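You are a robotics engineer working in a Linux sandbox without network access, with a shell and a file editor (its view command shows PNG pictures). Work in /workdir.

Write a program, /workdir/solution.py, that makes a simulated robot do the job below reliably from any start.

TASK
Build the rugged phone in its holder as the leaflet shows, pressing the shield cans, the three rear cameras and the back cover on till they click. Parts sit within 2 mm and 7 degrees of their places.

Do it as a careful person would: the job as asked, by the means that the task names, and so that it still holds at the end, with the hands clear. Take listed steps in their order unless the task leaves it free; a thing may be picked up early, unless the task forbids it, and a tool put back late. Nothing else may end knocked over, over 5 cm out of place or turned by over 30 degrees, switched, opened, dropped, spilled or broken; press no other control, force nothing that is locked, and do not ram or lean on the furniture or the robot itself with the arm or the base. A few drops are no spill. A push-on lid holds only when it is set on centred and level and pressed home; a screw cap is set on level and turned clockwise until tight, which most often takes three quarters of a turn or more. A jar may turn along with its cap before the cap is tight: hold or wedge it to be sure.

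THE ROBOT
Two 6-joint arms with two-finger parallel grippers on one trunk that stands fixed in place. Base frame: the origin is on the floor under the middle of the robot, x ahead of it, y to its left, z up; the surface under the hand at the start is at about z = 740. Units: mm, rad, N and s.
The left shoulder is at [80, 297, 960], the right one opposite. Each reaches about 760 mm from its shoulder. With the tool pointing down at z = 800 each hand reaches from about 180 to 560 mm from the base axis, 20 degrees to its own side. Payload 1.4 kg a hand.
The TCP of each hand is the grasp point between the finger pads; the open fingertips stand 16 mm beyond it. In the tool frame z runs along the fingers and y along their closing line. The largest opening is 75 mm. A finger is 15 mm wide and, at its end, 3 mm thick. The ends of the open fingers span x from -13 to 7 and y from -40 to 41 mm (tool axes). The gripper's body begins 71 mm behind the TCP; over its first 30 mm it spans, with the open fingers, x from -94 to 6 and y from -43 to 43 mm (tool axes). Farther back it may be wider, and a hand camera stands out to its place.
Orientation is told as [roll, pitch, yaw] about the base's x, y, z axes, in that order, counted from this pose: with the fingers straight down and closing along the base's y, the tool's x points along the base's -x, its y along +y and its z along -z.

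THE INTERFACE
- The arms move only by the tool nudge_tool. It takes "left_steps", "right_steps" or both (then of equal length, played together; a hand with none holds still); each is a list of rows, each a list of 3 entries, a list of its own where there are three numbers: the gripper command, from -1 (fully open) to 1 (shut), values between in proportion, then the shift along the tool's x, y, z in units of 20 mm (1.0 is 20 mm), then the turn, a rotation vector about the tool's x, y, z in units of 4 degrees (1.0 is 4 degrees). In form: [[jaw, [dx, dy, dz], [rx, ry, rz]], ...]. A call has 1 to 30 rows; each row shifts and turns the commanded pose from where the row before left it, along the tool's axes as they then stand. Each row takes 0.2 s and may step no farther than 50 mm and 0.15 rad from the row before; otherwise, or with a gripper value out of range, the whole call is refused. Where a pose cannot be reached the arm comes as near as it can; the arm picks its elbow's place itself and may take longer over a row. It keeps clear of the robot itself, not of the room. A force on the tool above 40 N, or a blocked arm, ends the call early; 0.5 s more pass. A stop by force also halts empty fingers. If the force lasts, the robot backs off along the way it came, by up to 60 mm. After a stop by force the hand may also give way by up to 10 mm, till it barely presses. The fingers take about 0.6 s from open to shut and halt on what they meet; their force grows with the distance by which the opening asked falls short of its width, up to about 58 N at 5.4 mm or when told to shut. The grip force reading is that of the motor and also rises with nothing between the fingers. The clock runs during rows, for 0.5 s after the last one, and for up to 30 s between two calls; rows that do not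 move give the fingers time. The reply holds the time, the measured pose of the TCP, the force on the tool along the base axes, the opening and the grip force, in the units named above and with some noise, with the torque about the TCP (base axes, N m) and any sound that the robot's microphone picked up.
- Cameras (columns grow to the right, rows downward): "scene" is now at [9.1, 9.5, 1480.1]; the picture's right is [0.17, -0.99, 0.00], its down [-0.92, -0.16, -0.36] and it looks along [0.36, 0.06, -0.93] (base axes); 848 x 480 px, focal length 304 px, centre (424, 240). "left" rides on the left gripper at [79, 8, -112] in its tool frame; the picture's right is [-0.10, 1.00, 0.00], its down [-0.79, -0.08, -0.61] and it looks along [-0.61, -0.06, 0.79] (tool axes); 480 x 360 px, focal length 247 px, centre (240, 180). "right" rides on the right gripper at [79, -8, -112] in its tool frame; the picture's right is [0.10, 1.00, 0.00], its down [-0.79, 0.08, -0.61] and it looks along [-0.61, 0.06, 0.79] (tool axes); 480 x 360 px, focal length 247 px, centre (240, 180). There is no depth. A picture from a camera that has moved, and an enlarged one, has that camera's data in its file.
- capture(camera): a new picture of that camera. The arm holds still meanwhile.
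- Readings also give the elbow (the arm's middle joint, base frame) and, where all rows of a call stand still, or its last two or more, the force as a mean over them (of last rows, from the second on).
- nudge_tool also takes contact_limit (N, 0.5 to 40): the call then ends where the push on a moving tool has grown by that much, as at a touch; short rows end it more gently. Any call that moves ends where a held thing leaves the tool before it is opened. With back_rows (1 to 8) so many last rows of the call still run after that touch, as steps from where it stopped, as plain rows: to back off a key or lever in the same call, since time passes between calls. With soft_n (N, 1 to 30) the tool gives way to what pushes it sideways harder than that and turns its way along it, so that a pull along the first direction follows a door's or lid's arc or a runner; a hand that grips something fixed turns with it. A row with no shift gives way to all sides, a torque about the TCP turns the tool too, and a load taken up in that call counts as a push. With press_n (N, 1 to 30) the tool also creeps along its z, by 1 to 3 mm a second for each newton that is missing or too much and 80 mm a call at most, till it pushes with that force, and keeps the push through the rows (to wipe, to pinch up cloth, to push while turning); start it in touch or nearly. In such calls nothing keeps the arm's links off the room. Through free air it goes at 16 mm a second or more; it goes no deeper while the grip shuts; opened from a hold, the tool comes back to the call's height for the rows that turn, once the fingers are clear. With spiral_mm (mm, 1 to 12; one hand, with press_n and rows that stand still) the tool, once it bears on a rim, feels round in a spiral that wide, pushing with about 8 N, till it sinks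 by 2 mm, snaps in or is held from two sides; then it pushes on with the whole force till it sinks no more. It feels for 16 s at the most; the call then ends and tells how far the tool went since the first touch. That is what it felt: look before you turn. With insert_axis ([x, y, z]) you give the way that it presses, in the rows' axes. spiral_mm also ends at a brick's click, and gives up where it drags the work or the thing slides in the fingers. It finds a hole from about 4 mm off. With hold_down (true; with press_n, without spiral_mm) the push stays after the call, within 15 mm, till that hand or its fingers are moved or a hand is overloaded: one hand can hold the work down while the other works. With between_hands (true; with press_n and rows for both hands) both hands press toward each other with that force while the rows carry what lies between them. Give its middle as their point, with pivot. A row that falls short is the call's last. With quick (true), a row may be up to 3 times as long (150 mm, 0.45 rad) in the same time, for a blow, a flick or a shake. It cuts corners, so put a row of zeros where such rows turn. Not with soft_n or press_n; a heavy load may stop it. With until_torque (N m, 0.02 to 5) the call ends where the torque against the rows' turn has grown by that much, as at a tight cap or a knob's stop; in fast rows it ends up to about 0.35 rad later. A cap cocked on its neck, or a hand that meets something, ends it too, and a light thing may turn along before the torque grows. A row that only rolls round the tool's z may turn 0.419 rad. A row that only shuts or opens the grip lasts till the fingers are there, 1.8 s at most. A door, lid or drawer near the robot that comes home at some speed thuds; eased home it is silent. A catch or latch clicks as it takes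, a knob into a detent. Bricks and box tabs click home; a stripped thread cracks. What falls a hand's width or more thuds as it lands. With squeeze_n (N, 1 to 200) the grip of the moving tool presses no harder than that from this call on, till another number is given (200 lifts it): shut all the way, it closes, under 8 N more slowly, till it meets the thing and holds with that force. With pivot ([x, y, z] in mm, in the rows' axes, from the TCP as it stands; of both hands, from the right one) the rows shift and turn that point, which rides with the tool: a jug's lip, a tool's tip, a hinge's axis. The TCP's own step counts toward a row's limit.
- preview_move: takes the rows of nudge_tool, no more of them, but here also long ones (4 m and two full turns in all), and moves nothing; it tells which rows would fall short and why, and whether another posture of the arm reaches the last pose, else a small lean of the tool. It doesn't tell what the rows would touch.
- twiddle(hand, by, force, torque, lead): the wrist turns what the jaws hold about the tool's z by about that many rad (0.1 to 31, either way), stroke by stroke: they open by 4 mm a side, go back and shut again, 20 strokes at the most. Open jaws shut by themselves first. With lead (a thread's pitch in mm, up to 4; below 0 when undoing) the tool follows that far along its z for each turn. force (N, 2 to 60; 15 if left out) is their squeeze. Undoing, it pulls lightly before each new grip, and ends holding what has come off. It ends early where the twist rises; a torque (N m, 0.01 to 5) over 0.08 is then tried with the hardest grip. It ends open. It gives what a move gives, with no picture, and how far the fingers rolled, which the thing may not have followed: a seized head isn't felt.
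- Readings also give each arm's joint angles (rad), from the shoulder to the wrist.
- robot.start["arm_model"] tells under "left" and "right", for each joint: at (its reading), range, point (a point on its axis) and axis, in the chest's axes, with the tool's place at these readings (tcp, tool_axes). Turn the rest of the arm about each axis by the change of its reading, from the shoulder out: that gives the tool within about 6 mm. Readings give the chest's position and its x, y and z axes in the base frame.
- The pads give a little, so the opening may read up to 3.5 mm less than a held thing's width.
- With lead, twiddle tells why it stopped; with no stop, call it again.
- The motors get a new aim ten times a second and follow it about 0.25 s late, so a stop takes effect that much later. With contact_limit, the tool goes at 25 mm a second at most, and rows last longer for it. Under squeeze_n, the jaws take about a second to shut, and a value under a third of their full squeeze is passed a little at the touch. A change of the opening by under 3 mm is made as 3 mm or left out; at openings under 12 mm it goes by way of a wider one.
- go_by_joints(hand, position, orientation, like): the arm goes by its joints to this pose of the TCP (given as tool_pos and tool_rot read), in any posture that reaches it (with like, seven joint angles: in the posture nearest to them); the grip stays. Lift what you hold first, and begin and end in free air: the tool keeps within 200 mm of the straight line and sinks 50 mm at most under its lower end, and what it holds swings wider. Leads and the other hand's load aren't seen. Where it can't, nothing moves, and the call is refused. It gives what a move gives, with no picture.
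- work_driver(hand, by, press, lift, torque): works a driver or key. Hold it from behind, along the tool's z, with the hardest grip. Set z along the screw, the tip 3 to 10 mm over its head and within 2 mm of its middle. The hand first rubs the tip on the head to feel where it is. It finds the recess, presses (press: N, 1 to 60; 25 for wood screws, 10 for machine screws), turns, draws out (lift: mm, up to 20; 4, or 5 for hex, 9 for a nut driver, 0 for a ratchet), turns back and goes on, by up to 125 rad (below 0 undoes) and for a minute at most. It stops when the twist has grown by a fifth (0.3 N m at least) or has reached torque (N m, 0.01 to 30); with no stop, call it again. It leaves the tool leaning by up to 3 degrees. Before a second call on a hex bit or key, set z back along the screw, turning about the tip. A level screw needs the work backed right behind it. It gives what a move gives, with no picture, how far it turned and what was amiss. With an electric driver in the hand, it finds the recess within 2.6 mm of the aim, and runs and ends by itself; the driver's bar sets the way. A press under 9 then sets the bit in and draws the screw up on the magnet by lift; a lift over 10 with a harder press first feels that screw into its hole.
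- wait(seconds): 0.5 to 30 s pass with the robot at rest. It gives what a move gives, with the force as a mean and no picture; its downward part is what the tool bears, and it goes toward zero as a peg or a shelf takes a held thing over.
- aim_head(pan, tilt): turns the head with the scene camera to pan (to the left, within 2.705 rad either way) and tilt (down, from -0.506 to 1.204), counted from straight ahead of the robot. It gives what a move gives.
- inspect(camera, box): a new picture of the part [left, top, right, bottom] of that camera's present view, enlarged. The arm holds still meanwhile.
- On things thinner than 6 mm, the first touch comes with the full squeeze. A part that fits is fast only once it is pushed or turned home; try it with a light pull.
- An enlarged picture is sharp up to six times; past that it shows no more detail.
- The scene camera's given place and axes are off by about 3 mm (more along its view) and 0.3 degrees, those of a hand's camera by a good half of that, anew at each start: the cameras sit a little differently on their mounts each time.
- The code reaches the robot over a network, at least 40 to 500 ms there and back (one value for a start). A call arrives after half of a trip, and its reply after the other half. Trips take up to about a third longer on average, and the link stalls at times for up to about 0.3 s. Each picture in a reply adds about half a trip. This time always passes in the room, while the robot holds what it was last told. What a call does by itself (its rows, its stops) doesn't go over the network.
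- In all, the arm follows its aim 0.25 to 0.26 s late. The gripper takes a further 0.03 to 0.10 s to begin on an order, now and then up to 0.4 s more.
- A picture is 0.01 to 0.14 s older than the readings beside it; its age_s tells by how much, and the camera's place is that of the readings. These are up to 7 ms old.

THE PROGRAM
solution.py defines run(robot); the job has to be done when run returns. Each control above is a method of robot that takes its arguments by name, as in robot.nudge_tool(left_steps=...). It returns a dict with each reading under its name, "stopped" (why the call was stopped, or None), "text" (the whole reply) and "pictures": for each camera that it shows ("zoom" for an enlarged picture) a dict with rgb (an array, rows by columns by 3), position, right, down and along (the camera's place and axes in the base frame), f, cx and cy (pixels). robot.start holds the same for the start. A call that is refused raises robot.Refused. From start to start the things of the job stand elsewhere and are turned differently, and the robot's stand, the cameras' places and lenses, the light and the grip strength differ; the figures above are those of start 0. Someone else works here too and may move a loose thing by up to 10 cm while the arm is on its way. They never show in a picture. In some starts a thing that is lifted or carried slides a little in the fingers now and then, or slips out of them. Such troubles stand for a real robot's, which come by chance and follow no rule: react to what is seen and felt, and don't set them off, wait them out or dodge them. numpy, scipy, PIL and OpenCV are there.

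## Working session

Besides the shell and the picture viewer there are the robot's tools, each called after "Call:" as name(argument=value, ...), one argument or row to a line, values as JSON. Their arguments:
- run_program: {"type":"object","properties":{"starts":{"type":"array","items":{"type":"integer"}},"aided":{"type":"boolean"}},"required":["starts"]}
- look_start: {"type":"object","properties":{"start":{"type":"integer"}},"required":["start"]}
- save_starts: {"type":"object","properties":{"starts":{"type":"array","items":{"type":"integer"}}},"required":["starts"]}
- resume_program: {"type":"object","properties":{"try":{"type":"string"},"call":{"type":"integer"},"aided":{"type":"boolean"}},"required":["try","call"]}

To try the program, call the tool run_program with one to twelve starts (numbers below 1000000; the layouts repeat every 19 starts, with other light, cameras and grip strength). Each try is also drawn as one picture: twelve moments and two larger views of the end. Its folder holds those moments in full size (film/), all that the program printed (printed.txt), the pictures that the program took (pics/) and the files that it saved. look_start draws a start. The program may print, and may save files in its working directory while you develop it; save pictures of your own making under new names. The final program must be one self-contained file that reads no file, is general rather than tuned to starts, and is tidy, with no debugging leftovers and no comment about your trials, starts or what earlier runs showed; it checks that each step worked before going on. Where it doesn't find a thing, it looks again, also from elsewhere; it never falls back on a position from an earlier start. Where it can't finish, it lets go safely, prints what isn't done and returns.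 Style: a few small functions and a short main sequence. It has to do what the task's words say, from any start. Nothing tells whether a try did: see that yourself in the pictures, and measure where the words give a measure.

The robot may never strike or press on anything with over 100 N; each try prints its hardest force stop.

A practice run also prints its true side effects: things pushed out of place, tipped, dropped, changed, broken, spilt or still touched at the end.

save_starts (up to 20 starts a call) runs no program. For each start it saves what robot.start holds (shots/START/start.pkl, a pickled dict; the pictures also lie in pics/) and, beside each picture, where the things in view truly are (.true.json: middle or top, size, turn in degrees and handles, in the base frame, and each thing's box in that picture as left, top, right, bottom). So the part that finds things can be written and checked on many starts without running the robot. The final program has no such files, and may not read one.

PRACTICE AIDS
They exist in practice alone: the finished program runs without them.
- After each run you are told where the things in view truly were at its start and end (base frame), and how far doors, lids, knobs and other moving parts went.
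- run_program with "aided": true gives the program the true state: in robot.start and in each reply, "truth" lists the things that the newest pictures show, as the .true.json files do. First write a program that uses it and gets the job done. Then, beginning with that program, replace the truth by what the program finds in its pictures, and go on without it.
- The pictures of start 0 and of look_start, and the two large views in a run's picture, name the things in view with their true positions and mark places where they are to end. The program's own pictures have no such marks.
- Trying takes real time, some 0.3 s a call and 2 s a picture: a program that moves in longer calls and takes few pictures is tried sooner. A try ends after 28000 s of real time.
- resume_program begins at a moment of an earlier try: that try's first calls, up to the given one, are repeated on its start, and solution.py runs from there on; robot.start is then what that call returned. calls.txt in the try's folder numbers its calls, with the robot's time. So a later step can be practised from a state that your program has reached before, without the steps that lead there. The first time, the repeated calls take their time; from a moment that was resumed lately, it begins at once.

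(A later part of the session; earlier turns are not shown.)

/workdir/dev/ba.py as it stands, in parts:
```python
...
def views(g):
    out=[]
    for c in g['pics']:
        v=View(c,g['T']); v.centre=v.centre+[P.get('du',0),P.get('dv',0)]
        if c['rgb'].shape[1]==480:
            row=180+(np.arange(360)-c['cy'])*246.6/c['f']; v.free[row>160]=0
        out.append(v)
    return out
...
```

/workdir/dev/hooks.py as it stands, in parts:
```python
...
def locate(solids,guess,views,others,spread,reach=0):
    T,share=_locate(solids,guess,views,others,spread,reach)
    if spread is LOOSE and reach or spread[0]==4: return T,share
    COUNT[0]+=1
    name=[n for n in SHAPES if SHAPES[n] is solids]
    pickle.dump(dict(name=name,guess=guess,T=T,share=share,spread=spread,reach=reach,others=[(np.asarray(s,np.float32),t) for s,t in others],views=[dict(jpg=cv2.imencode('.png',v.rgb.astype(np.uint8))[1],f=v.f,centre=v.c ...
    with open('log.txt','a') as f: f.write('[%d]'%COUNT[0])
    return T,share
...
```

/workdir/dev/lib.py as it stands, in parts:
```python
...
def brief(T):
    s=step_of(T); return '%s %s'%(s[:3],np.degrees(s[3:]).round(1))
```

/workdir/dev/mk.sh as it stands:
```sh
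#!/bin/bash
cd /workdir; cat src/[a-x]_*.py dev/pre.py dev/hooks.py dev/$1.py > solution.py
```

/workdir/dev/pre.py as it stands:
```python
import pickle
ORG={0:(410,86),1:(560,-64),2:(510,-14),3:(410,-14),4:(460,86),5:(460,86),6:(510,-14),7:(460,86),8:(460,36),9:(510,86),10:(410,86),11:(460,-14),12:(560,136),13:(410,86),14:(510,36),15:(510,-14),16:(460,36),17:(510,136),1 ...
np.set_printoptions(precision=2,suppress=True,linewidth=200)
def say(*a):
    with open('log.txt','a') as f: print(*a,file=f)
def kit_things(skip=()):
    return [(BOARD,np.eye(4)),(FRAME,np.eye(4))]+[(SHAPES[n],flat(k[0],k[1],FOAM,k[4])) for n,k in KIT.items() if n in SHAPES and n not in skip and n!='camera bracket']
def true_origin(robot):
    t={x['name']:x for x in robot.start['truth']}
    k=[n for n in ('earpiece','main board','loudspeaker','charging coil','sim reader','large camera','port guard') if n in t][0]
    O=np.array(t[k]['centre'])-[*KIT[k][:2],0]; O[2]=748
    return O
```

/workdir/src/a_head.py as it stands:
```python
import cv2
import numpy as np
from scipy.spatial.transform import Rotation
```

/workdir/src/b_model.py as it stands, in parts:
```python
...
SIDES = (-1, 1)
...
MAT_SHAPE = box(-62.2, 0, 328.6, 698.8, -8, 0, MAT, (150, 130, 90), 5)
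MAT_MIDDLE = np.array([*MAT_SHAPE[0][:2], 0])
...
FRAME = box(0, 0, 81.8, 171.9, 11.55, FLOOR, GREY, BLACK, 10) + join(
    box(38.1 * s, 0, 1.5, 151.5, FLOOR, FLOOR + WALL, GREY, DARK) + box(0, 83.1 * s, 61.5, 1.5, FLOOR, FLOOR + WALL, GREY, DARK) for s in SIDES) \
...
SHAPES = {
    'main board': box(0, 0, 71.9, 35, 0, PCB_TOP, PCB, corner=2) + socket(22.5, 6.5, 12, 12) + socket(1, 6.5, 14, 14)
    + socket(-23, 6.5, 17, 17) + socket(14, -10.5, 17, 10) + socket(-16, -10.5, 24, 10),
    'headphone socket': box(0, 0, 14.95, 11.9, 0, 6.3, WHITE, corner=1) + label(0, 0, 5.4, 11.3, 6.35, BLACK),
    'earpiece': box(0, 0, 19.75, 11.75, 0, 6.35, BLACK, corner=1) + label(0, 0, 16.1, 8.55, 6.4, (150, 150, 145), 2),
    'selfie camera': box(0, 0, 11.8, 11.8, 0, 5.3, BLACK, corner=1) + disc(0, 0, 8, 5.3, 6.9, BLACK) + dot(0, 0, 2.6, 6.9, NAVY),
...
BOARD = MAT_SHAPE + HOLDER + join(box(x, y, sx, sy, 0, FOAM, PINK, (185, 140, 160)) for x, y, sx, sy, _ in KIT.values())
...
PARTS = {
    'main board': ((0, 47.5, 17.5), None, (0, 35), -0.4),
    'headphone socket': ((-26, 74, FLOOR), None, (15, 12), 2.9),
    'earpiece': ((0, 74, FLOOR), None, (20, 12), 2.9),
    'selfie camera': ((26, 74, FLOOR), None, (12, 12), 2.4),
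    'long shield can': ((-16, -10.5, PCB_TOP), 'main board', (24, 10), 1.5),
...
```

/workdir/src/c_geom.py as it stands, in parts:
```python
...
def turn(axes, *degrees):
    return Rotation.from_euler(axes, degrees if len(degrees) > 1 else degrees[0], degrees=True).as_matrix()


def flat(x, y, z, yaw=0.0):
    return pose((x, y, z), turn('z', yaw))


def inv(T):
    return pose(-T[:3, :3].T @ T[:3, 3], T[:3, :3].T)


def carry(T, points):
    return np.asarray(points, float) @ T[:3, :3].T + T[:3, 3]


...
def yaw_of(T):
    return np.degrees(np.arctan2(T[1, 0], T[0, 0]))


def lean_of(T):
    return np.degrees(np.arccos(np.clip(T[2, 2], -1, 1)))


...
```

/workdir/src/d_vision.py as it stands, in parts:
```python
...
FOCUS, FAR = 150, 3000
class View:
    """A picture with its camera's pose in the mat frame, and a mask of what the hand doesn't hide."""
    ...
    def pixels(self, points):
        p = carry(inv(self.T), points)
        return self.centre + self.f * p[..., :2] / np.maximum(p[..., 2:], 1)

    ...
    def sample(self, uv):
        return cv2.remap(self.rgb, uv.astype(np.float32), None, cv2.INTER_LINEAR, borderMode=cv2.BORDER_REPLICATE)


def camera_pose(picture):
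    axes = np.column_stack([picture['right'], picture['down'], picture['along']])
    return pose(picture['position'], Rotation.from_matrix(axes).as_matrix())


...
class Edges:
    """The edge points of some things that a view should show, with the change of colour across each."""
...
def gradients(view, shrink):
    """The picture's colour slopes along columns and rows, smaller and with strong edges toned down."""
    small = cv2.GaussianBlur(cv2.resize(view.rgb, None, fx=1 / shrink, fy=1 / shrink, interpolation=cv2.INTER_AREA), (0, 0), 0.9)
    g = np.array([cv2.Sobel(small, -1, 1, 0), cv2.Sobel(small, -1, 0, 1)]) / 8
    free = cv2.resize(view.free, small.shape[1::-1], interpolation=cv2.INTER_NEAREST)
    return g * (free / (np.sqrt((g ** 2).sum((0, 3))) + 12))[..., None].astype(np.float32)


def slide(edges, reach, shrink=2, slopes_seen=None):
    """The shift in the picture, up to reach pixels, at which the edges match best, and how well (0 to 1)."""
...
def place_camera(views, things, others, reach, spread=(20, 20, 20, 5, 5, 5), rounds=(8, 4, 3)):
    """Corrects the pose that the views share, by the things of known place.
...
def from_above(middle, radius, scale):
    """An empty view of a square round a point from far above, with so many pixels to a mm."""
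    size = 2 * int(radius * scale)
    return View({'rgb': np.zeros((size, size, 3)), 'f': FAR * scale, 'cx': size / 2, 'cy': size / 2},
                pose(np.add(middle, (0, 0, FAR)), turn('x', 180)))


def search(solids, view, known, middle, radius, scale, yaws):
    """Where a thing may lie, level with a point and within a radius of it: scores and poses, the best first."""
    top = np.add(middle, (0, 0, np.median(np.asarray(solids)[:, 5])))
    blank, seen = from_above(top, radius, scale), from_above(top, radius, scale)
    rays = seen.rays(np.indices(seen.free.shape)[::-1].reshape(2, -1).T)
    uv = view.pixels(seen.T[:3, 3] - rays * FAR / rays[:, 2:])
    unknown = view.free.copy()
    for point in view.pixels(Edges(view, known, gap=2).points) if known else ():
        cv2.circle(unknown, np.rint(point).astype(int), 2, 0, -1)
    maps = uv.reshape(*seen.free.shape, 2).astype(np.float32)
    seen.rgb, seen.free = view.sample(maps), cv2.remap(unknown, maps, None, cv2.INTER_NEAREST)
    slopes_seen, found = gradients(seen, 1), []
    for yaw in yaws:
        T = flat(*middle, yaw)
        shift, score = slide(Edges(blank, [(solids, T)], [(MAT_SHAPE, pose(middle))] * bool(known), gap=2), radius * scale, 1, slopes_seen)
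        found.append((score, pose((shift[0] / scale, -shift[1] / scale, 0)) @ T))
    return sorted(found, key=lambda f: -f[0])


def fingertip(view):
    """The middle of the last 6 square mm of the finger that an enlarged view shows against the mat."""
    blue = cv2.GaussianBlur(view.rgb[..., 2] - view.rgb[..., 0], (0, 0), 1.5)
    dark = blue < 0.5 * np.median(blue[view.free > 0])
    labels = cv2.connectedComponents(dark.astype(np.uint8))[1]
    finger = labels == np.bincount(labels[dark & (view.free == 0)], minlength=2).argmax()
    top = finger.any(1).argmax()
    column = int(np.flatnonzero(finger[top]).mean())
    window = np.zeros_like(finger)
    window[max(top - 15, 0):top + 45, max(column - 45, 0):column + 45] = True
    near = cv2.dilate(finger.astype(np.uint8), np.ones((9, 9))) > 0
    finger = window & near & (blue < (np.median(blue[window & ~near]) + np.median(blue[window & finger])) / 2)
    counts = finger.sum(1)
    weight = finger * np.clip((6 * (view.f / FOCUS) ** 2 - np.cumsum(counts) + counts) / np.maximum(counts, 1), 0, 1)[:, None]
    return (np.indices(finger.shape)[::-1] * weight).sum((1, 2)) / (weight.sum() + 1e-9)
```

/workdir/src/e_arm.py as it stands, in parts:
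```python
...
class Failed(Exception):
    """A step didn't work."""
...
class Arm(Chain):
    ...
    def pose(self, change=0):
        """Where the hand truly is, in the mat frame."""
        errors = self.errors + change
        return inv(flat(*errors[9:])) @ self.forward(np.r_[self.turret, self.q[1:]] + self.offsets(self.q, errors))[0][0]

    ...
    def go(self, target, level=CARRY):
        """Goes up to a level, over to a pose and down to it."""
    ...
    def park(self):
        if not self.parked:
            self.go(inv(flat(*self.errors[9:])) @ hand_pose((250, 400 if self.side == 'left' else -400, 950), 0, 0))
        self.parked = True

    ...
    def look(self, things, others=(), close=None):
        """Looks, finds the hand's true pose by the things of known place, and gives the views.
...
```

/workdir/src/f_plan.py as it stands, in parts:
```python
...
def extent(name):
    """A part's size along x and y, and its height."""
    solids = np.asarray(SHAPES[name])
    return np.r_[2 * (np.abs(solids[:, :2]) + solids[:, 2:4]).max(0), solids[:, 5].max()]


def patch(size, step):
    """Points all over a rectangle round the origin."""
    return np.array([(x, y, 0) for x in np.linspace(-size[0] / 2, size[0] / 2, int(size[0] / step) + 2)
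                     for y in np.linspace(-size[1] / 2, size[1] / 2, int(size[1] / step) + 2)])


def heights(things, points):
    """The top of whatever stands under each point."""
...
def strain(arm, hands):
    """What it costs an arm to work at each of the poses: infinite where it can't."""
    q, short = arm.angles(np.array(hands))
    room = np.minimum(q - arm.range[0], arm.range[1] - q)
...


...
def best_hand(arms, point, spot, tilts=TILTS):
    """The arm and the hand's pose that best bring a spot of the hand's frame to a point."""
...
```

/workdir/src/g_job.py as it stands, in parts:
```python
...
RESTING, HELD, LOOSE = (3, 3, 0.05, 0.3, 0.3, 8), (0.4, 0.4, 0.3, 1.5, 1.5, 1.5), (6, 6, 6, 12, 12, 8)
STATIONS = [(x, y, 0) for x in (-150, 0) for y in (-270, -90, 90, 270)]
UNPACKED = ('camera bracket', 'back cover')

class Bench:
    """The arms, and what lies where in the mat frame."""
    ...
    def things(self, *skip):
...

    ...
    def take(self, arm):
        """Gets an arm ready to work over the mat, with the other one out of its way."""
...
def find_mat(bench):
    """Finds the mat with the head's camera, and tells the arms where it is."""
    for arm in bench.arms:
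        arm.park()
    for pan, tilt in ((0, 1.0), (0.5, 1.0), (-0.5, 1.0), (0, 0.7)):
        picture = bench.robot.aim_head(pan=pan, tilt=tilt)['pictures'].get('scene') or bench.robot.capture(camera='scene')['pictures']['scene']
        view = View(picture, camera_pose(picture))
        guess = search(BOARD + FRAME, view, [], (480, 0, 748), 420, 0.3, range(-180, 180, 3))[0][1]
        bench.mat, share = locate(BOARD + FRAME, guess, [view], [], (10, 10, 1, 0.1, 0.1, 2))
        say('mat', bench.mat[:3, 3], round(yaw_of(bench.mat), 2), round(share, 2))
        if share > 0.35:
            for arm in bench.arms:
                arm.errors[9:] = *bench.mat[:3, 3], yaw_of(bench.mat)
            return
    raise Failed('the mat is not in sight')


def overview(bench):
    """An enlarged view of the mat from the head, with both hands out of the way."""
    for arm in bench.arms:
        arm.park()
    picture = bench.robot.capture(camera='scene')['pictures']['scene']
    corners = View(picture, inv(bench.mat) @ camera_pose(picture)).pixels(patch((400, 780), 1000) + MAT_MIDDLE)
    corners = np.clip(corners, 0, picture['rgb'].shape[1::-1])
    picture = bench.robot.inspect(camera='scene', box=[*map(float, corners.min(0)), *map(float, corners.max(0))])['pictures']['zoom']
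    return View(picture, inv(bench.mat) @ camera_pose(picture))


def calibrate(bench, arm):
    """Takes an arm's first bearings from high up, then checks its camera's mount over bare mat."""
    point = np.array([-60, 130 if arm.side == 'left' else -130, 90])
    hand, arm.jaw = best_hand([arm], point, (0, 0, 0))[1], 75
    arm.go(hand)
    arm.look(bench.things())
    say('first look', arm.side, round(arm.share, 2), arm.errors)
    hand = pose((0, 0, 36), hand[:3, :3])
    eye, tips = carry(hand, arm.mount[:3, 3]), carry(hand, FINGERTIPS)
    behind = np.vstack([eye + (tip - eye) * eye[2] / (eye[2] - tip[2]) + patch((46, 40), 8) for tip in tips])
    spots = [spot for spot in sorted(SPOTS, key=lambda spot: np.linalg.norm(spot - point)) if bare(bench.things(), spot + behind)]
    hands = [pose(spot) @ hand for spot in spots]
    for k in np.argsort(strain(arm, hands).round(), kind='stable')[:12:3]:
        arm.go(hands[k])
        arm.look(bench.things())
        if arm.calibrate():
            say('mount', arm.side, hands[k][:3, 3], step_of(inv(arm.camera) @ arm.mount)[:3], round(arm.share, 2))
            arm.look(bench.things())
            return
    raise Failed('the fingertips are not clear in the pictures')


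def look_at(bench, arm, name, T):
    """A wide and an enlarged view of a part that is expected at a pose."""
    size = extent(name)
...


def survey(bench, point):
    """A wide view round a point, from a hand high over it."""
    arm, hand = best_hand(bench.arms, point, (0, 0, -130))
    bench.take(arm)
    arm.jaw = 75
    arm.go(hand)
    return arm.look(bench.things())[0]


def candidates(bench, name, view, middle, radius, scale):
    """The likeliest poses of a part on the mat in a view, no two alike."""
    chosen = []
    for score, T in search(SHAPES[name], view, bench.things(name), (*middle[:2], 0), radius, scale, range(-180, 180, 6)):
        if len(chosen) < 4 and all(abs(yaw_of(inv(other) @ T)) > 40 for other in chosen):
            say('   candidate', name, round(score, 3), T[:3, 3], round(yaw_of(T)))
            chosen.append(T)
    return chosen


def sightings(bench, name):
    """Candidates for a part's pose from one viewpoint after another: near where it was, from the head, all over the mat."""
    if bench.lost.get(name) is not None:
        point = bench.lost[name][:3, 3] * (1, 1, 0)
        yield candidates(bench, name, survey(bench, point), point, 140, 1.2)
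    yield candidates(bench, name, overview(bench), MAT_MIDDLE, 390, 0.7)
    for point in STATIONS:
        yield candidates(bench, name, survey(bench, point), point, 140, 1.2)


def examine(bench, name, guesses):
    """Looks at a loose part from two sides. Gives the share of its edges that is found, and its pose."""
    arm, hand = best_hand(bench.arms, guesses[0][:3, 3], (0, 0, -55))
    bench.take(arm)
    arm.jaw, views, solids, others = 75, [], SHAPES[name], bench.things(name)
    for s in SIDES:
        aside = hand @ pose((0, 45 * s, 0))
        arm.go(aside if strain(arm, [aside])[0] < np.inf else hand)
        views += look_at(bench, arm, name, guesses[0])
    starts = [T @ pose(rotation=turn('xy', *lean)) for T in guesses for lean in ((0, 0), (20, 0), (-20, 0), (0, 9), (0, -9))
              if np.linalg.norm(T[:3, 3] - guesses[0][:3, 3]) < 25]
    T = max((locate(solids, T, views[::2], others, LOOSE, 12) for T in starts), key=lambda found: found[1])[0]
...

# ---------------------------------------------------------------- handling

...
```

Call:
run_program(
  starts=[1,14],
  aided=true,
)

```text
start 1: the program crashed; ended at 12 s after 7 calls; force stops 0; side effects: none; picture: runs/026_start1/film.png
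truly, at the start (base frame, mm): earpiece middle [603.0, 161.0, 759.0], turned 0.0 degrees; selfie camera middle [603.0, 211.0, 759.0], turned -90.0 degrees; headphone socket middle [603.0, 258.0, 759.0], turned -90.0 degrees; loudspeaker middle [603.0, -319.0, 759.0], turned -90.0 degrees; vibration motor middle [603.0, -379.0, 759.0], turned -90.0 degrees; sim reader middle [538.0, -319.0, 759.0], turned 0.0 degrees; antenna strip middle [548.0, -379.0, 759.0], turned -90.0 degrees; antenna strip middle [503.0, -379.0, 759.0], turned -90.0 degrees; main board middle [563.0, 96.0, 758.0], turned -90.0 degrees; camera bracket middle [406.0, 291.0, 749.0], turned 93.0 degrees; charge port board middle [433.0, -319.0, 758.0], turned -90.0 degrees; port guard middle [433.0, -379.0, 759.0], turned -90.0 degrees; flat battery middle [573.0, -232.0, 760.0], turned -90.0 degrees; charging coil middle [438.0, -234.0, 758.0], turned -90.0 degrees; long shield can middle [533.0, 161.0, 758.0], turned -90.0 degrees; short shield can middle [533.0, 211.0, 758.0], turned 0.0 degrees
truly, at the end (base frame, mm): earpiece middle [603.0, 161.0, 759.0], turned 0.0 degrees; selfie camera middle [603.0, 211.0, 759.0], turned -90.0 degrees; headphone socket middle [603.0, 258.0, 759.0], turned -90.0 degrees; loudspeaker middle [603.0, -319.0, 759.0], turned -90.0 degrees; vibration motor middle [603.0, -379.0, 759.0], turned -90.0 degrees; sim reader middle [538.0, -319.0, 759.0], turned 0.0 degrees; antenna strip middle [548.0, -379.0, 759.0], turned -90.0 degrees; antenna strip middle [503.0, -379.0, 759.0], turned -90.0 degrees; main board middle [563.0, 96.0, 758.0], turned -90.0 degrees; camera bracket middle [406.0, 291.0, 749.0], turned 93.0 degrees; charge port board middle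 [433.0, -319.0, 758.0], turned -90.0 degrees; port guard middle [433.0, -379.0, 759.0], turned -90.0 degrees; flat battery middle [573.0, -232.0, 760.0], turned -90.0 degrees; charging coil middle [438.0, -234.0, 758.0], turned -90.0 degrees; long shield can middle [533.0, 161.0, 758.0], turned -90.0 degrees; short shield can middle [533.0, 211.0, 758.0], turned 0.0 degrees
Traceback (most recent call last):
  File "solution.py", line 1180, in run
    survey_bench(bench)
    ~~~~~~~~~~~~^^^^^^^
  File "solution.py", line 1025, in survey_bench
    find_mat(bench)
    ~~~~~~~~^^^^^^^
  File "solution.py", line 911, in find_mat
    picture = bench.robot.aim_head(pan=pan, tilt=tilt)['pictures'].get('scene') or bench.robot.capture(camera='scene')['pictures']['scene']
              ~~~~~~~~~~~~~~~~~~~~^^^^^^^^^^^^^^^^^^^^
Refused: no such method

start 14: the program crashed; ended at 13 s after 7 calls; force stops 0; side effects: none; picture: runs/026_start14/film.png
truly, at the start (base frame, mm): earpiece middle [553.0, 261.0, 759.0], turned 0.0 degrees; selfie camera middle [553.0, 311.0, 759.0], turned -90.0 degrees; headphone socket middle [553.0, 358.0, 759.0], turned -90.0 degrees; loudspeaker middle [553.0, -219.0, 759.0], turned -90.0 degrees; vibration motor middle [553.0, -279.0, 759.0], turned -90.0 degrees; sim reader middle [488.0, -219.0, 759.0], turned 0.0 degrees; antenna strip middle [498.0, -279.0, 759.0], turned -90.0 degrees; antenna strip middle [453.0, -279.0, 759.0], turned -90.0 degrees; main board middle [513.0, 196.0, 758.0], turned -90.0 degrees; camera bracket middle [464.0, 213.0, 756.0], turned 73.0 degrees; charge port board middle [383.0, -219.0, 758.0], turned -90.0 degrees; port guard middle [383.0, -279.0, 759.0], turned -90.0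 degrees; flat battery middle [523.0, -132.0, 760.0], turned -90.0 degrees; charging coil middle [388.0, -134.0, 758.0], turned -90.0 degrees; long shield can middle [483.0, 261.0, 758.0], turned -90.0 degrees; short shield can middle [483.0, 311.0, 758.0], turned 0.0 degrees
truly, at the end (base frame, mm): earpiece middle [553.0, 261.0, 759.0], turned 0.0 degrees; selfie camera middle [553.0, 311.0, 759.0], turned -90.0 degrees; headphone socket middle [553.0, 358.0, 759.0], turned -90.0 degrees; loudspeaker middle [553.0, -219.0, 759.0], turned -90.0 degrees; vibration motor middle [553.0, -279.0, 759.0], turned -90.0 degrees; sim reader middle [488.0, -219.0, 759.0], turned 0.0 degrees; antenna strip middle [498.0, -279.0, 759.0], turned -90.0 degrees; antenna strip middle [453.0, -279.0, 759.0], turned -90.0 degrees; main board middle [513.0, 196.0, 758.0], turned -90.0 degrees; camera bracket middle [464.0, 213.0, 756.0], turned 73.0 degrees; charge port board middle [383.0, -219.0, 758.0], turned -90.0 degrees; port guard middle [383.0, -279.0, 759.0], turned -90.0 degrees; flat battery middle [523.0, -132.0, 760.0], turned -90.0 degrees; charging coil middle [388.0, -134.0, 758.0], turned -90.0 degrees; long shield can middle [483.0, 261.0, 758.0], turned -90.0 degrees; short shield can middle [483.0, 311.0, 758.0], turned 0.0 degrees
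Traceback (most recent call last):
  File "solution.py", line 1180, in run
    survey_bench(bench)
    ~~~~~~~~~~~~^^^^^^^
  File "solution.py", line 1025, in survey_bench
    find_mat(bench)
    ~~~~~~~~^^^^^^^
  File "solution.py", line 911, in find_mat
    picture = bench.robot.aim_head(pan=pan, tilt=tilt)['pictures'].get('scene') or bench.robot.capture(camera='scene')['pictures']['scene']
              ~~~~~~~~~~~~~~~~~~~~^^^^^^^^^^^^^^^^^^^^
Refused: no such method
```

```bash
cd /workdir && python3 - <<'EOF'
p='/workdir/src/g_job.py'; s=open(p).read()
old=s[s.index('    """Finds the mat with'):s.index("        say('mat'")]
new='''    """Finds the mat with the head's camera, or else with a hand's, and tells the arms where it is."""
    for arm in bench.arms:
        arm.park()
    for camera, lean in (('scene', 0.1), ('scene', 0.5), ('left', 4), ('right', 4)):
        picture = bench.robot.capture(camera=camera)['pictures'][camera]
        view = View(picture, camera_pose(picture))
        guess = search(BOARD + FRAME, view, [], (480, 0, 748), 420, 0.3, range(-180, 180, 3))[0][1]
        bench.mat, share = locate(BOARD + FRAME, guess, [view], [], (10, 10, 1, lean, lean, 2))
'''
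s=s.replace(old,new); open(p,'w').write(s)
EOF
dev/mk.sh e13
```

```text
(no output)
```

Call:
run_program(
  starts=[1,14],
  aided=true,
)

```text
start 1: the program crashed; ended at 16 s after 9 calls; force stops 0; side effects: none; picture: runs/027_start1/film.png
truly, at the start (base frame, mm): earpiece middle [603.0, 161.0, 759.0], turned 0.0 degrees; selfie camera middle [603.0, 211.0, 759.0], turned -90.0 degrees; headphone socket middle [603.0, 258.0, 759.0], turned -90.0 degrees; loudspeaker middle [603.0, -319.0, 759.0], turned -90.0 degrees; vibration motor middle [603.0, -379.0, 759.0], turned -90.0 degrees; sim reader middle [538.0, -319.0, 759.0], turned 0.0 degrees; antenna strip middle [548.0, -379.0, 759.0], turned -90.0 degrees; antenna strip middle [503.0, -379.0, 759.0], turned -90.0 degrees; main board middle [563.0, 96.0, 758.0], turned -90.0 degrees; camera bracket middle [406.0, 291.0, 749.0], turned 93.0 degrees; charge port board middle [433.0, -319.0, 758.0], turned -90.0 degrees; port guard middle [433.0, -379.0, 759.0], turned -90.0 degrees; flat battery middle [573.0, -232.0, 760.0], turned -90.0 degrees; charging coil middle [438.0, -234.0, 758.0], turned -90.0 degrees; long shield can middle [533.0, 161.0, 758.0], turned -90.0 degrees; short shield can middle [533.0, 211.0, 758.0], turned 0.0 degrees
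truly, at the end (base frame, mm): earpiece middle [603.0, 161.0, 759.0], turned 0.0 degrees; selfie camera middle [603.0, 211.0, 759.0], turned -90.0 degrees; headphone socket middle [603.0, 258.0, 759.0], turned -90.0 degrees; loudspeaker middle [603.0, -319.0, 759.0], turned -90.0 degrees; vibration motor middle [603.0, -379.0, 759.0], turned -90.0 degrees; sim reader middle [538.0, -319.0, 759.0], turned 0.0 degrees; antenna strip middle [548.0, -379.0, 759.0], turned -90.0 degrees; antenna strip middle [503.0, -379.0, 759.0], turned -90.0 degrees; main board middle [563.0, 96.0, 758.0], turned -90.0 degrees; camera bracket middle [406.0, 291.0, 749.0], turned 93.0 degrees; charge port board middle [433.0, -319.0, 758.0], turned -90.0 degrees; port guard middle [433.0, -379.0, 759.0], turned -90.0 degrees; flat battery middle [573.0, -232.0, 760.0], turned -90.0 degrees; charging coil middle [438.0, -234.0, 758.0], turned -90.0 degrees; long shield can middle [533.0, 161.0, 758.0], turned -90.0 degrees; short shield can middle [533.0, 211.0, 758.0], turned 0.0 degrees
Traceback (most recent call last):
  File "solution.py", line 1180, in run
    survey_bench(bench)
    ~~~~~~~~~~~~^^^^^^^
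  File "solution.py", line 1030, in survey_bench
    share, bench.where[name] = examine(bench, name, guesses[name])
                               ~~~~~~~^^^^^^^^^^^^^^^^^^^^^^^^^^^^
  File "solution.py", line 993, in examine
    arm, hand = best_hand(bench.arms, guesses[0][:3, 3], (0, 0, -55))
                ~~~~~~~~~^^^^^^^^^^^^^^^^^^^^^^^^^^^^^^^^^^^^^^^^^^^^
  File "solution.py", line 869, in best_hand
    raise Failed('a place is out of reach')
<run_path>.Failed: a place is out of reach

start 14: the program ran to its end; ended at 115 s after 61 calls; force stops 0; side effects: none; picture: runs/027_start14/film.png
truly, at the start (base frame, mm): earpiece middle [553.0, 261.0, 759.0], turned 0.0 degrees; selfie camera middle [553.0, 311.0, 759.0], turned -90.0 degrees; headphone socket middle [553.0, 358.0, 759.0], turned -90.0 degrees; loudspeaker middle [553.0, -219.0, 759.0], turned -90.0 degrees; vibration motor middle [553.0, -279.0, 759.0], turned -90.0 degrees; sim reader middle [488.0, -219.0, 759.0], turned 0.0 degrees; antenna strip middle [498.0, -279.0, 759.0], turned -90.0 degrees; antenna strip middle [453.0, -279.0, 759.0], turned -90.0 degrees; main board middle [513.0, 196.0, 758.0], turned -90.0 degrees; camera bracket middle [464.0, 213.0, 756.0], turned 73.0 degrees; charge port board middle [383.0, -219.0, 758.0], turned -90.0 degrees; port guard middle [383.0, -279.0, 759.0], turned -90.0 degrees; flat battery middle [523.0, -132.0, 760.0], turned -90.0 degrees; charging coil middle [388.0, -134.0, 758.0], turned -90.0 degrees; long shield can middle [483.0, 261.0, 758.0], turned -90.0 degrees; short shield can middle [483.0, 311.0, 758.0], turned 0.0 degrees
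truly, at the end (base frame, mm): earpiece middle [553.0, 261.0, 759.0], turned 0.0 degrees; selfie camera middle [553.0, 311.0, 759.0], turned -90.0 degrees; headphone socket middle [553.0, 358.0, 759.0], turned -90.0 degrees; loudspeaker middle [553.0, -219.0, 759.0], turned -90.0 degrees; vibration motor middle [553.0, -279.0, 759.0], turned -90.0 degrees; sim reader middle [488.0, -219.0, 759.0], turned 0.0 degrees; antenna strip middle [498.0, -279.0, 759.0], turned -90.0 degrees; antenna strip middle [453.0, -279.0, 759.0], turned -90.0 degrees; main board middle [513.0, 196.0, 758.0], turned -90.0 degrees; camera bracket middle [464.0, 213.0, 756.0], turned 73.0 degrees; charge port board middle [383.0, -219.0, 758.0], turned -90.0 degrees; port guard middle [383.0, -279.0, 759.0], turned -90.0 degrees; flat battery middle [523.0, -132.0, 760.0], turned -90.0 degrees; charging coil middle [388.0, -134.0, 758.0], turned -90.0 degrees; long shield can middle [483.0, 261.0, 758.0], turned -90.0 degrees; short shield can middle [483.0, 311.0, 758.0], turned 0.0 degrees
```

```bash
cd /workdir; for r in runs/027*; do echo == $r; cat $r/log.txt | cut -c1-200; done
```

```text
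== runs/027_start1
[1]mat [566.26 -66.6  747.54] -0.3 0.81
   candidate camera bracket 0.292 [244.94 228.57   0.  ] -126
   candidate camera bracket 0.277 [224.94 232.86   0.  ] 60
   candidate camera bracket 0.258 [-155.06  338.57    0.  ] 0
   candidate camera bracket 0.221 [206.37  58.57   0.  ] 150
   candidate back cover 0.456 [-183.63    5.71    0.  ] 6
   candidate back cover 0.32 [-183.63  -40.      0.  ] -180
   candidate back cover 0.211 [-227.91  -68.57    0.  ] 90
   candidate back cover 0.16 [177.8  332.86   0.  ] -114
== runs/027_start14
[1]mat [510.63  35.66 747.8 ] -0.03 0.81
   candidate camera bracket 0.384 [-46.49 180.     0.  ] 168
   candidate camera bracket 0.283 [ 183.51 -170.      0.  ] -12
   candidate camera bracket 0.258 [193.51 -91.43   0.  ] 36
   candidate camera bracket 0.257 [-280.77  -14.29    0.  ] 90
   candidate back cover 0.677 [-152.2    57.14    0.  ] -72
   candidate back cover 0.42 [-155.06   55.71    0.  ] 108
   candidate back cover 0.228 [-102.2    75.71    0.  ] -162
   candidate back cover 0.217 [-100.77   74.29    0.  ] 18
first look left 0.71 [ -0.01  -0.01   0.01  -0.    -0.03   0.     0.    -0.     0.   512.69  33.22 748.32  -0.03]
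tips left 2.613 [ 17.13   8.04 -27.35]
tips left 0.037 [-2.51  1.12  0.52]
mount left [-120.  -60.   36.] [ 0.87 -1.74 -2.02] 0.74
[2]   examined camera bracket 0.6 [-45.84 176.95   5.88] 163.1 lean 9.3
[3]   examined back cover 0.93 [-151.95   57.07   -0.47] -69.7 lean 0.8
[4]   level 0.91 [-152.07   57.19   -0.03] -69.9
surveyed 66 71.7
first look right 0.83 [  0.     0.     0.     0.01   0.05   0.02  -0.    -0.     0.   510.15  32.57 746.91   0.08]
tips right 0.019 [-1.93 -1.8   0.24]
mount right [ -80. -180.   36.] [-1.61 -1.51 -1.47] 0.86
FOUND camera bracket [464.88 212.63 753.75] 163.1
   candidate camera bracket 0.135 [-36.67  88.62   0.  ] -180
   candidate camera bracket 0.132 [-13.34  76.12   0.  ] 0
   candidate camera bracket 0.116 [-33.34  61.95   0.  ] 84
   candidate camera bracket 0.116 [-15.84  31.95   0.  ] -90
FOUND back cover [358.59  92.93 747.73] -69.9
   candidate back cover 0.44 [-152.9    58.02    0.  ] -72
   candidate back cover 0.293 [-49.57  92.19   0.  ] 108
   candidate back cover 0.186 [-101.23   75.52    0.  ] -162
   candidate back cover 0.18 [-101.23   74.69    0.  ] 18
end 101 115.1
```

```bash
cd /workdir && ls runs/027_start14/pics | grep png | tr '\n' ' '; cat dev/mont.py; ls runs/027_start1/pics
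```

```text
000_left.png 000_right.png 000_scene.png 009_scene.png 010_scene.png 011_zoom.png 016_left.png 020_left.png 021_zoom.png 022_zoom.png 027_left.png 028_zoom.png 029_zoom.png 030_left.png 035_left.png 036_zoom.png 040_left.png 041_zoom.png 045_left.png 046_zoom.png 050_left.png 051_zoom.png 058_right.png 062_right.png 063_zoom.png 064_zoom.png 065_right.png 073_left.png 077_left.png import sys,cv2,numpy as np
out=sys.argv[1]; cols=int(sys.argv[2]); sc=float(sys.argv[3])
ims=[cv2.imread(f) for f in sys.argv[4:]]
ims=[cv2.resize(i,None,fx=sc,fy=sc,interpolation=cv2.INTER_CUBIC if sc>1 else cv2.INTER_AREA) for i in ims]
h=max(i.shape[0] for i in ims); w=max(i.shape[1] for i in ims)
rows=-(-len(ims)//cols)
M=np.zeros((rows*h,cols*w,3),np.uint8)
for k,i in enumerate(ims):
    cv2.putText(i,sys.argv[4+k].split('/')[-1][:-4],(3,12),0,0.4,(0,255,255),1)
    M[k//cols*h:k//cols*h+i.shape[0],k%cols*w:k%cols*w+i.shape[1]]=i
cv2.imwrite(out,M)
000_left.json
000_left.png
000_right.json
000_right.png
000_scene.json
000_scene.png
009_scene.json
009_scene.png
010_scene.json
010_scene.png
011_zoom.json
011_zoom.png
```

```bash
cd /workdir && P=runs/027_start14/pics; python3 dev/mont.py v/a.png 3 1 $P/016_left.png $P/020_left.png $P/021_zoom.png $P/022_zoom.png $P/073_left.png $P/077_left.png $P/035_left.png $P/036_zoom.png $P/045_left.png; python3 dev/mont.py v/b.png 1 1 $P/011_zoom.png runs/027_start1/pics/011_zoom.png
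```

```text
(no output)
```

View /workdir/v/a.png

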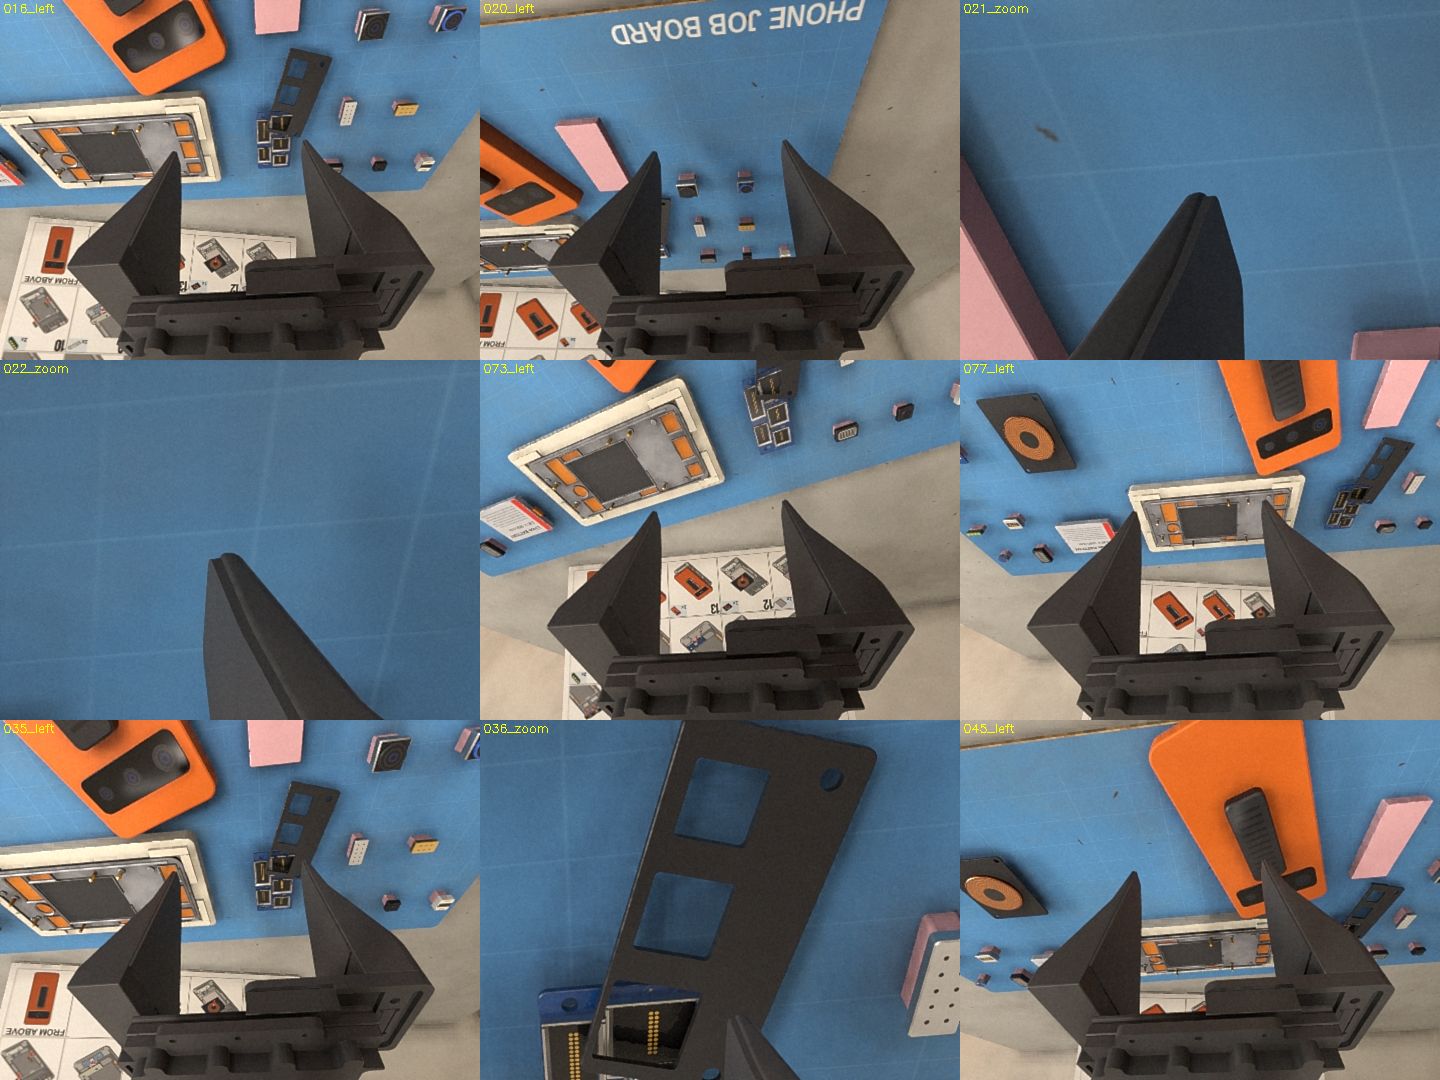

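View /workdir/v/b.png

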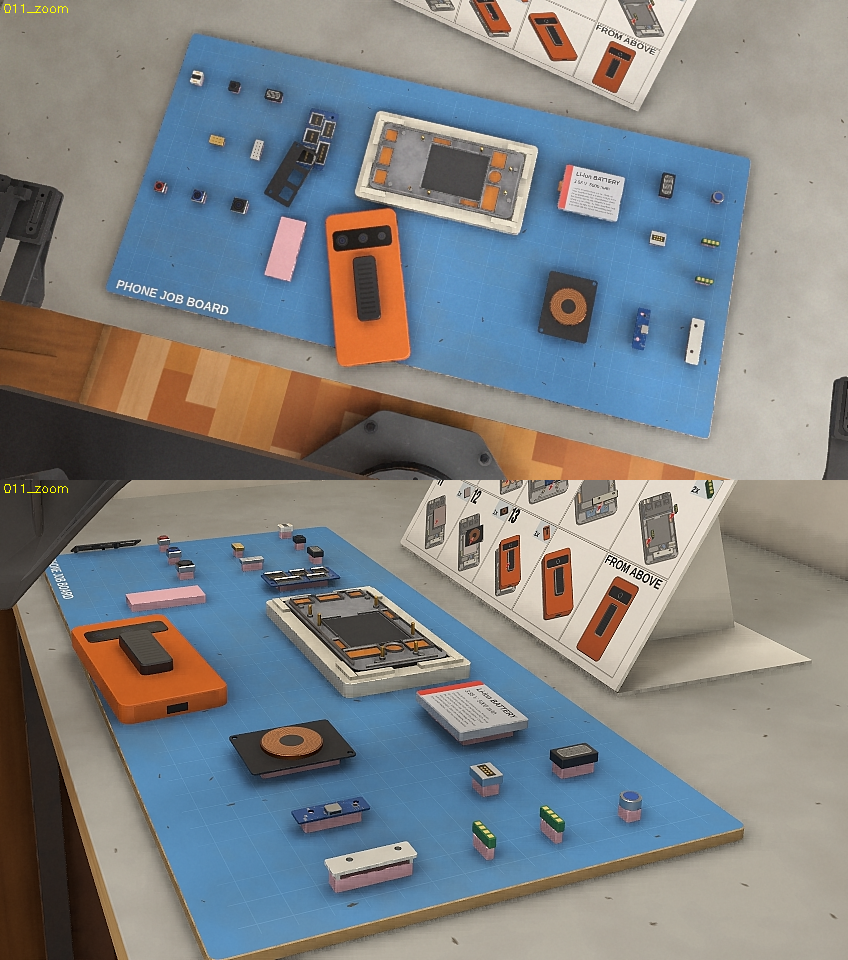

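```bash
cd /workdir && python3 - <<'EOF'
p='/workdir/src/d_vision.py'; s=open(p).read()
old=s[s.index('def search('):s.index('def fingertip')]
new='''def search(solids, view, known, middle, radius, scale, step):
    """The best match for a thing that lies level with a point and within a radius of it: its score and pose.

    With known things, these are left out, and so is all that is far off the mat. step: the degrees between the turns tried.
    """
    top = np.add(middle, (0, 0, np.median(np.asarray(solids)[:, 5])))
    blank, seen = from_above(top, radius, scale), from_above(top, radius, scale)
    rays = seen.rays(np.indices(seen.free.shape)[::-1].reshape(2, -1).T)
    points = (seen.T[:3, 3] - rays * FAR / rays[:, 2:]).reshape(*seen.free.shape, 3)
    maps, unknown = view.pixels(points).astype(np.float32), view.free.copy()
    for point in view.pixels(Edges(view, known, gap=2).points) if known else ():
        cv2.circle(unknown, np.rint(point).astype(int), 2, 0, -1)
    seen.rgb, seen.free = view.sample(maps), cv2.remap(unknown, maps, None, cv2.INTER_NEAREST)
    if known:
        seen.free *= (np.abs(points - MAT_MIDDLE)[..., :2] < np.add(MAT_SHAPE[0][2:4], (45, 80))).all(2)
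    slopes_seen, found = gradients(seen, 1), []
    for yaw in range(-180, 180, step):
        T = flat(*middle, yaw)
        shift, score = slide(Edges(blank, [(solids, T)], [(MAT_SHAPE, pose(middle))] * bool(known), gap=2), radius * scale, 1, slopes_seen)
        found.append((score, pose((shift[0] / scale, -shift[1] / scale, 0)) @ T))
    return max(found, key=lambda match: match[0])


'''
s=s.replace(old,new)
old=s[s.index('def fingertip'):]
new='''def fingertip(view):
    """The middle of the last 6 square mm of the finger that an enlarged view shows against the mat."""
    crop = np.s_[95:265, 150:330]
    blue, free = cv2.GaussianBlur(view.rgb[..., 2] - view.rgb[..., 0], (0, 0), 1.5)[crop], view.free[crop] > 0
    dark = blue < 0.5 * np.median(blue[free])
    labels = cv2.connectedComponents(dark.astype(np.uint8))[1]
    finger = labels == np.bincount(labels[dark & ~free], minlength=2).argmax()
    top = finger.any(1).argmax()
    column = int(np.flatnonzero(finger[top]).mean())
    window = np.zeros_like(finger)
    window[max(top - 15, 0):top + 45, max(column - 45, 0):column + 45] = True
    near = cv2.dilate(finger.astype(np.uint8), np.ones((9, 9))) > 0
    finger = window & near & (blue < (np.median(blue[window & ~near]) + np.median(blue[window & finger])) / 2)
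    counts = finger.sum(1)
    weight = finger * np.clip((6 * (view.f / FOCUS) ** 2 - np.cumsum(counts) + counts) / np.maximum(counts, 1), 0, 1)[:, None]
    return (np.indices(finger.shape)[::-1] * weight).sum((1, 2)) / (weight.sum() + 1e-9) + (crop[1].start, crop[0].start)
'''
s=s.replace(old,new); open(p,'w').write(s)

p='/workdir/src/g_job.py'; s=open(p).read()
s=s.replace("420, 0.3, range(-180, 180, 3))[0][1]","420, 0.3, 3)[1]")
s=s.replace('''    return View(picture, inv(bench.mat) @ camera_pose(picture))
''','''    view = View(picture, inv(bench.mat) @ camera_pose(picture))
    place_camera([view], bench.things(), [], 0, (3, 3, 3, 0.3, 0.3, 0.3))
    return view, MAT_MIDDLE, 420, 0.7
''')
s=s.replace("patch((46, 40), 8)","patch((40, 36), 8)")
old=s[s.index('def survey('):s.index('# ---------------------------------------------------------------- handling')]
new='''def survey(bench, point):
    """A view round a point from a hand high over it, with the middle, radius and scale to search it by."""
    arm, hand = best_hand(bench.arms, point, (35, 0, -210))
    bench.take(arm)
    arm.jaw = 75
    arm.go(hand)
    return arm.look(bench.things(), close=(point, 380))[1], point, 150, 1.3


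def examine(bench, name, guess):
    """Looks at a loose part from two sides. Gives its pose and the share of its edges that is found."""
    arm, hand = best_hand(bench.arms, guess[:3, 3], (-10, 0, -55))
    bench.take(arm)
    arm.jaw, views, solids, others = 75, [], SHAPES[name], bench.things(name)
    for s in SIDES:
        aside = hand @ pose((0, 40 * s, 0))
        arm.go(aside if strain(arm, [aside])[0] < np.inf else hand)
        views += look_at(bench, arm, name, guess)
    starts = [guess @ pose(rotation=turn('xyz', *lean, yaw)) for lean in ((0, 0), (20, 0), (-20, 0), (0, 9), (0, -9)) for yaw in (0, 180)]
    T = max((locate(solids, T, views[::2], others, LOOSE, 12) for T in starts), key=lambda found: found[1])[0]
    turns = [locate(solids, T @ flat(0, 0, 0, yaw), views, others, LOOSE) for yaw in range(0, 360, 90)]
    T, share = max(turns, key=lambda found: found[1] - abs(yaw_of(inv(bench.lost.get(name, found[0])) @ found[0])) / 3000)
    say('   examined', name, [round(t[1], 2) for t in turns], T[:3, 3], round(yaw_of(T), 1), 'lean', round(lean_of(T), 1))
    ground = heights(others, carry(T, patch(extent(name)[:2] - 2, 4))).max()
    if lean_of(T) < 3.5 and abs(T[2, 3] - ground) < 1.5:
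        T, share = locate(solids, flat(*T[:2, 3], ground, yaw_of(T)), views, others, RESTING)
        say('   level', round(share, 2), T[:3, 3], round(yaw_of(T), 1))
    return T, share


def find(bench, name):
    """Searches for a part till it has been seen closely: round where it was, from the head, then all over the mat."""
    near = [bench.lost[name][:3, 3] * (1, 1, 0)] if name in bench.lost else []
    for point in [*near, None, *STATIONS]:
        with suppress(Failed):
            view, *region = overview(bench) if point is None else survey(bench, np.array(point))
            score, guess = search(SHAPES[name], view, bench.things(name), *region, 6)
            ray = guess[:3, 3] - view.T[:3, 3]
            guess = pose(ray / ray[2] * heights(bench.things(name), guess[None, :3, 3])[0]) @ guess
            say('  search', name, point, round(score, 3), guess[:3, 3], round(yaw_of(guess)))
            T, share = examine(bench, name, guess) if score > 0.15 else (guess, 0)
            if share > 0.5:
                bench.where[name] = T
                return
    raise Failed('the %s is not to be found' % name)


'''
s=s.replace(old,new)
s=s.replace("UNPACKED = ('camera bracket', 'back cover')","UNPACKED = ('back cover', 'camera bracket')")
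s=s.replace('''    """An enlarged view of the mat from the head, with both hands out of the way."""''','''    """An enlarged view of the mat from the head, with the middle, radius and scale to search it by."""''')
open(p,'w').write(s)
p='/workdir/src/a_head.py'; s=open(p).read()
s="from contextlib import suppress\n\n"+s; open(p,'w').write(s)
EOF
cat > dev/e13.py <<'EOF'
def run(robot):
    t=time.time(); bench=Bench(robot)
    find_mat(bench)
    for name in UNPACKED:
        find(bench,name); T=bench.where[name]; say('FOUND',name,(bench.mat@T)[:3,3],round(yaw_of(T),1),bench.arms[0].reply['clock'])
    for arm in bench.arms: bench.take(arm)
    rng=np.random.default_rng(int(abs(bench.mat[0,3]*1000)))
    for name in rng.choice(list(PARTS)[:-1],2,replace=False):
        T=bench.where.pop(name); a=rng.uniform(0,7)
        bench.lost[name]=pose((100*np.cos(a),100*np.sin(a),0))@T
        find(bench,name); say('REFOUND',name,brief(inv(T)@bench.where[name]))
    say('end',round(time.time()-t),bench.arms[0].reply['clock'])
EOF
dev/mk.sh e13
```

```text
(no output)
```

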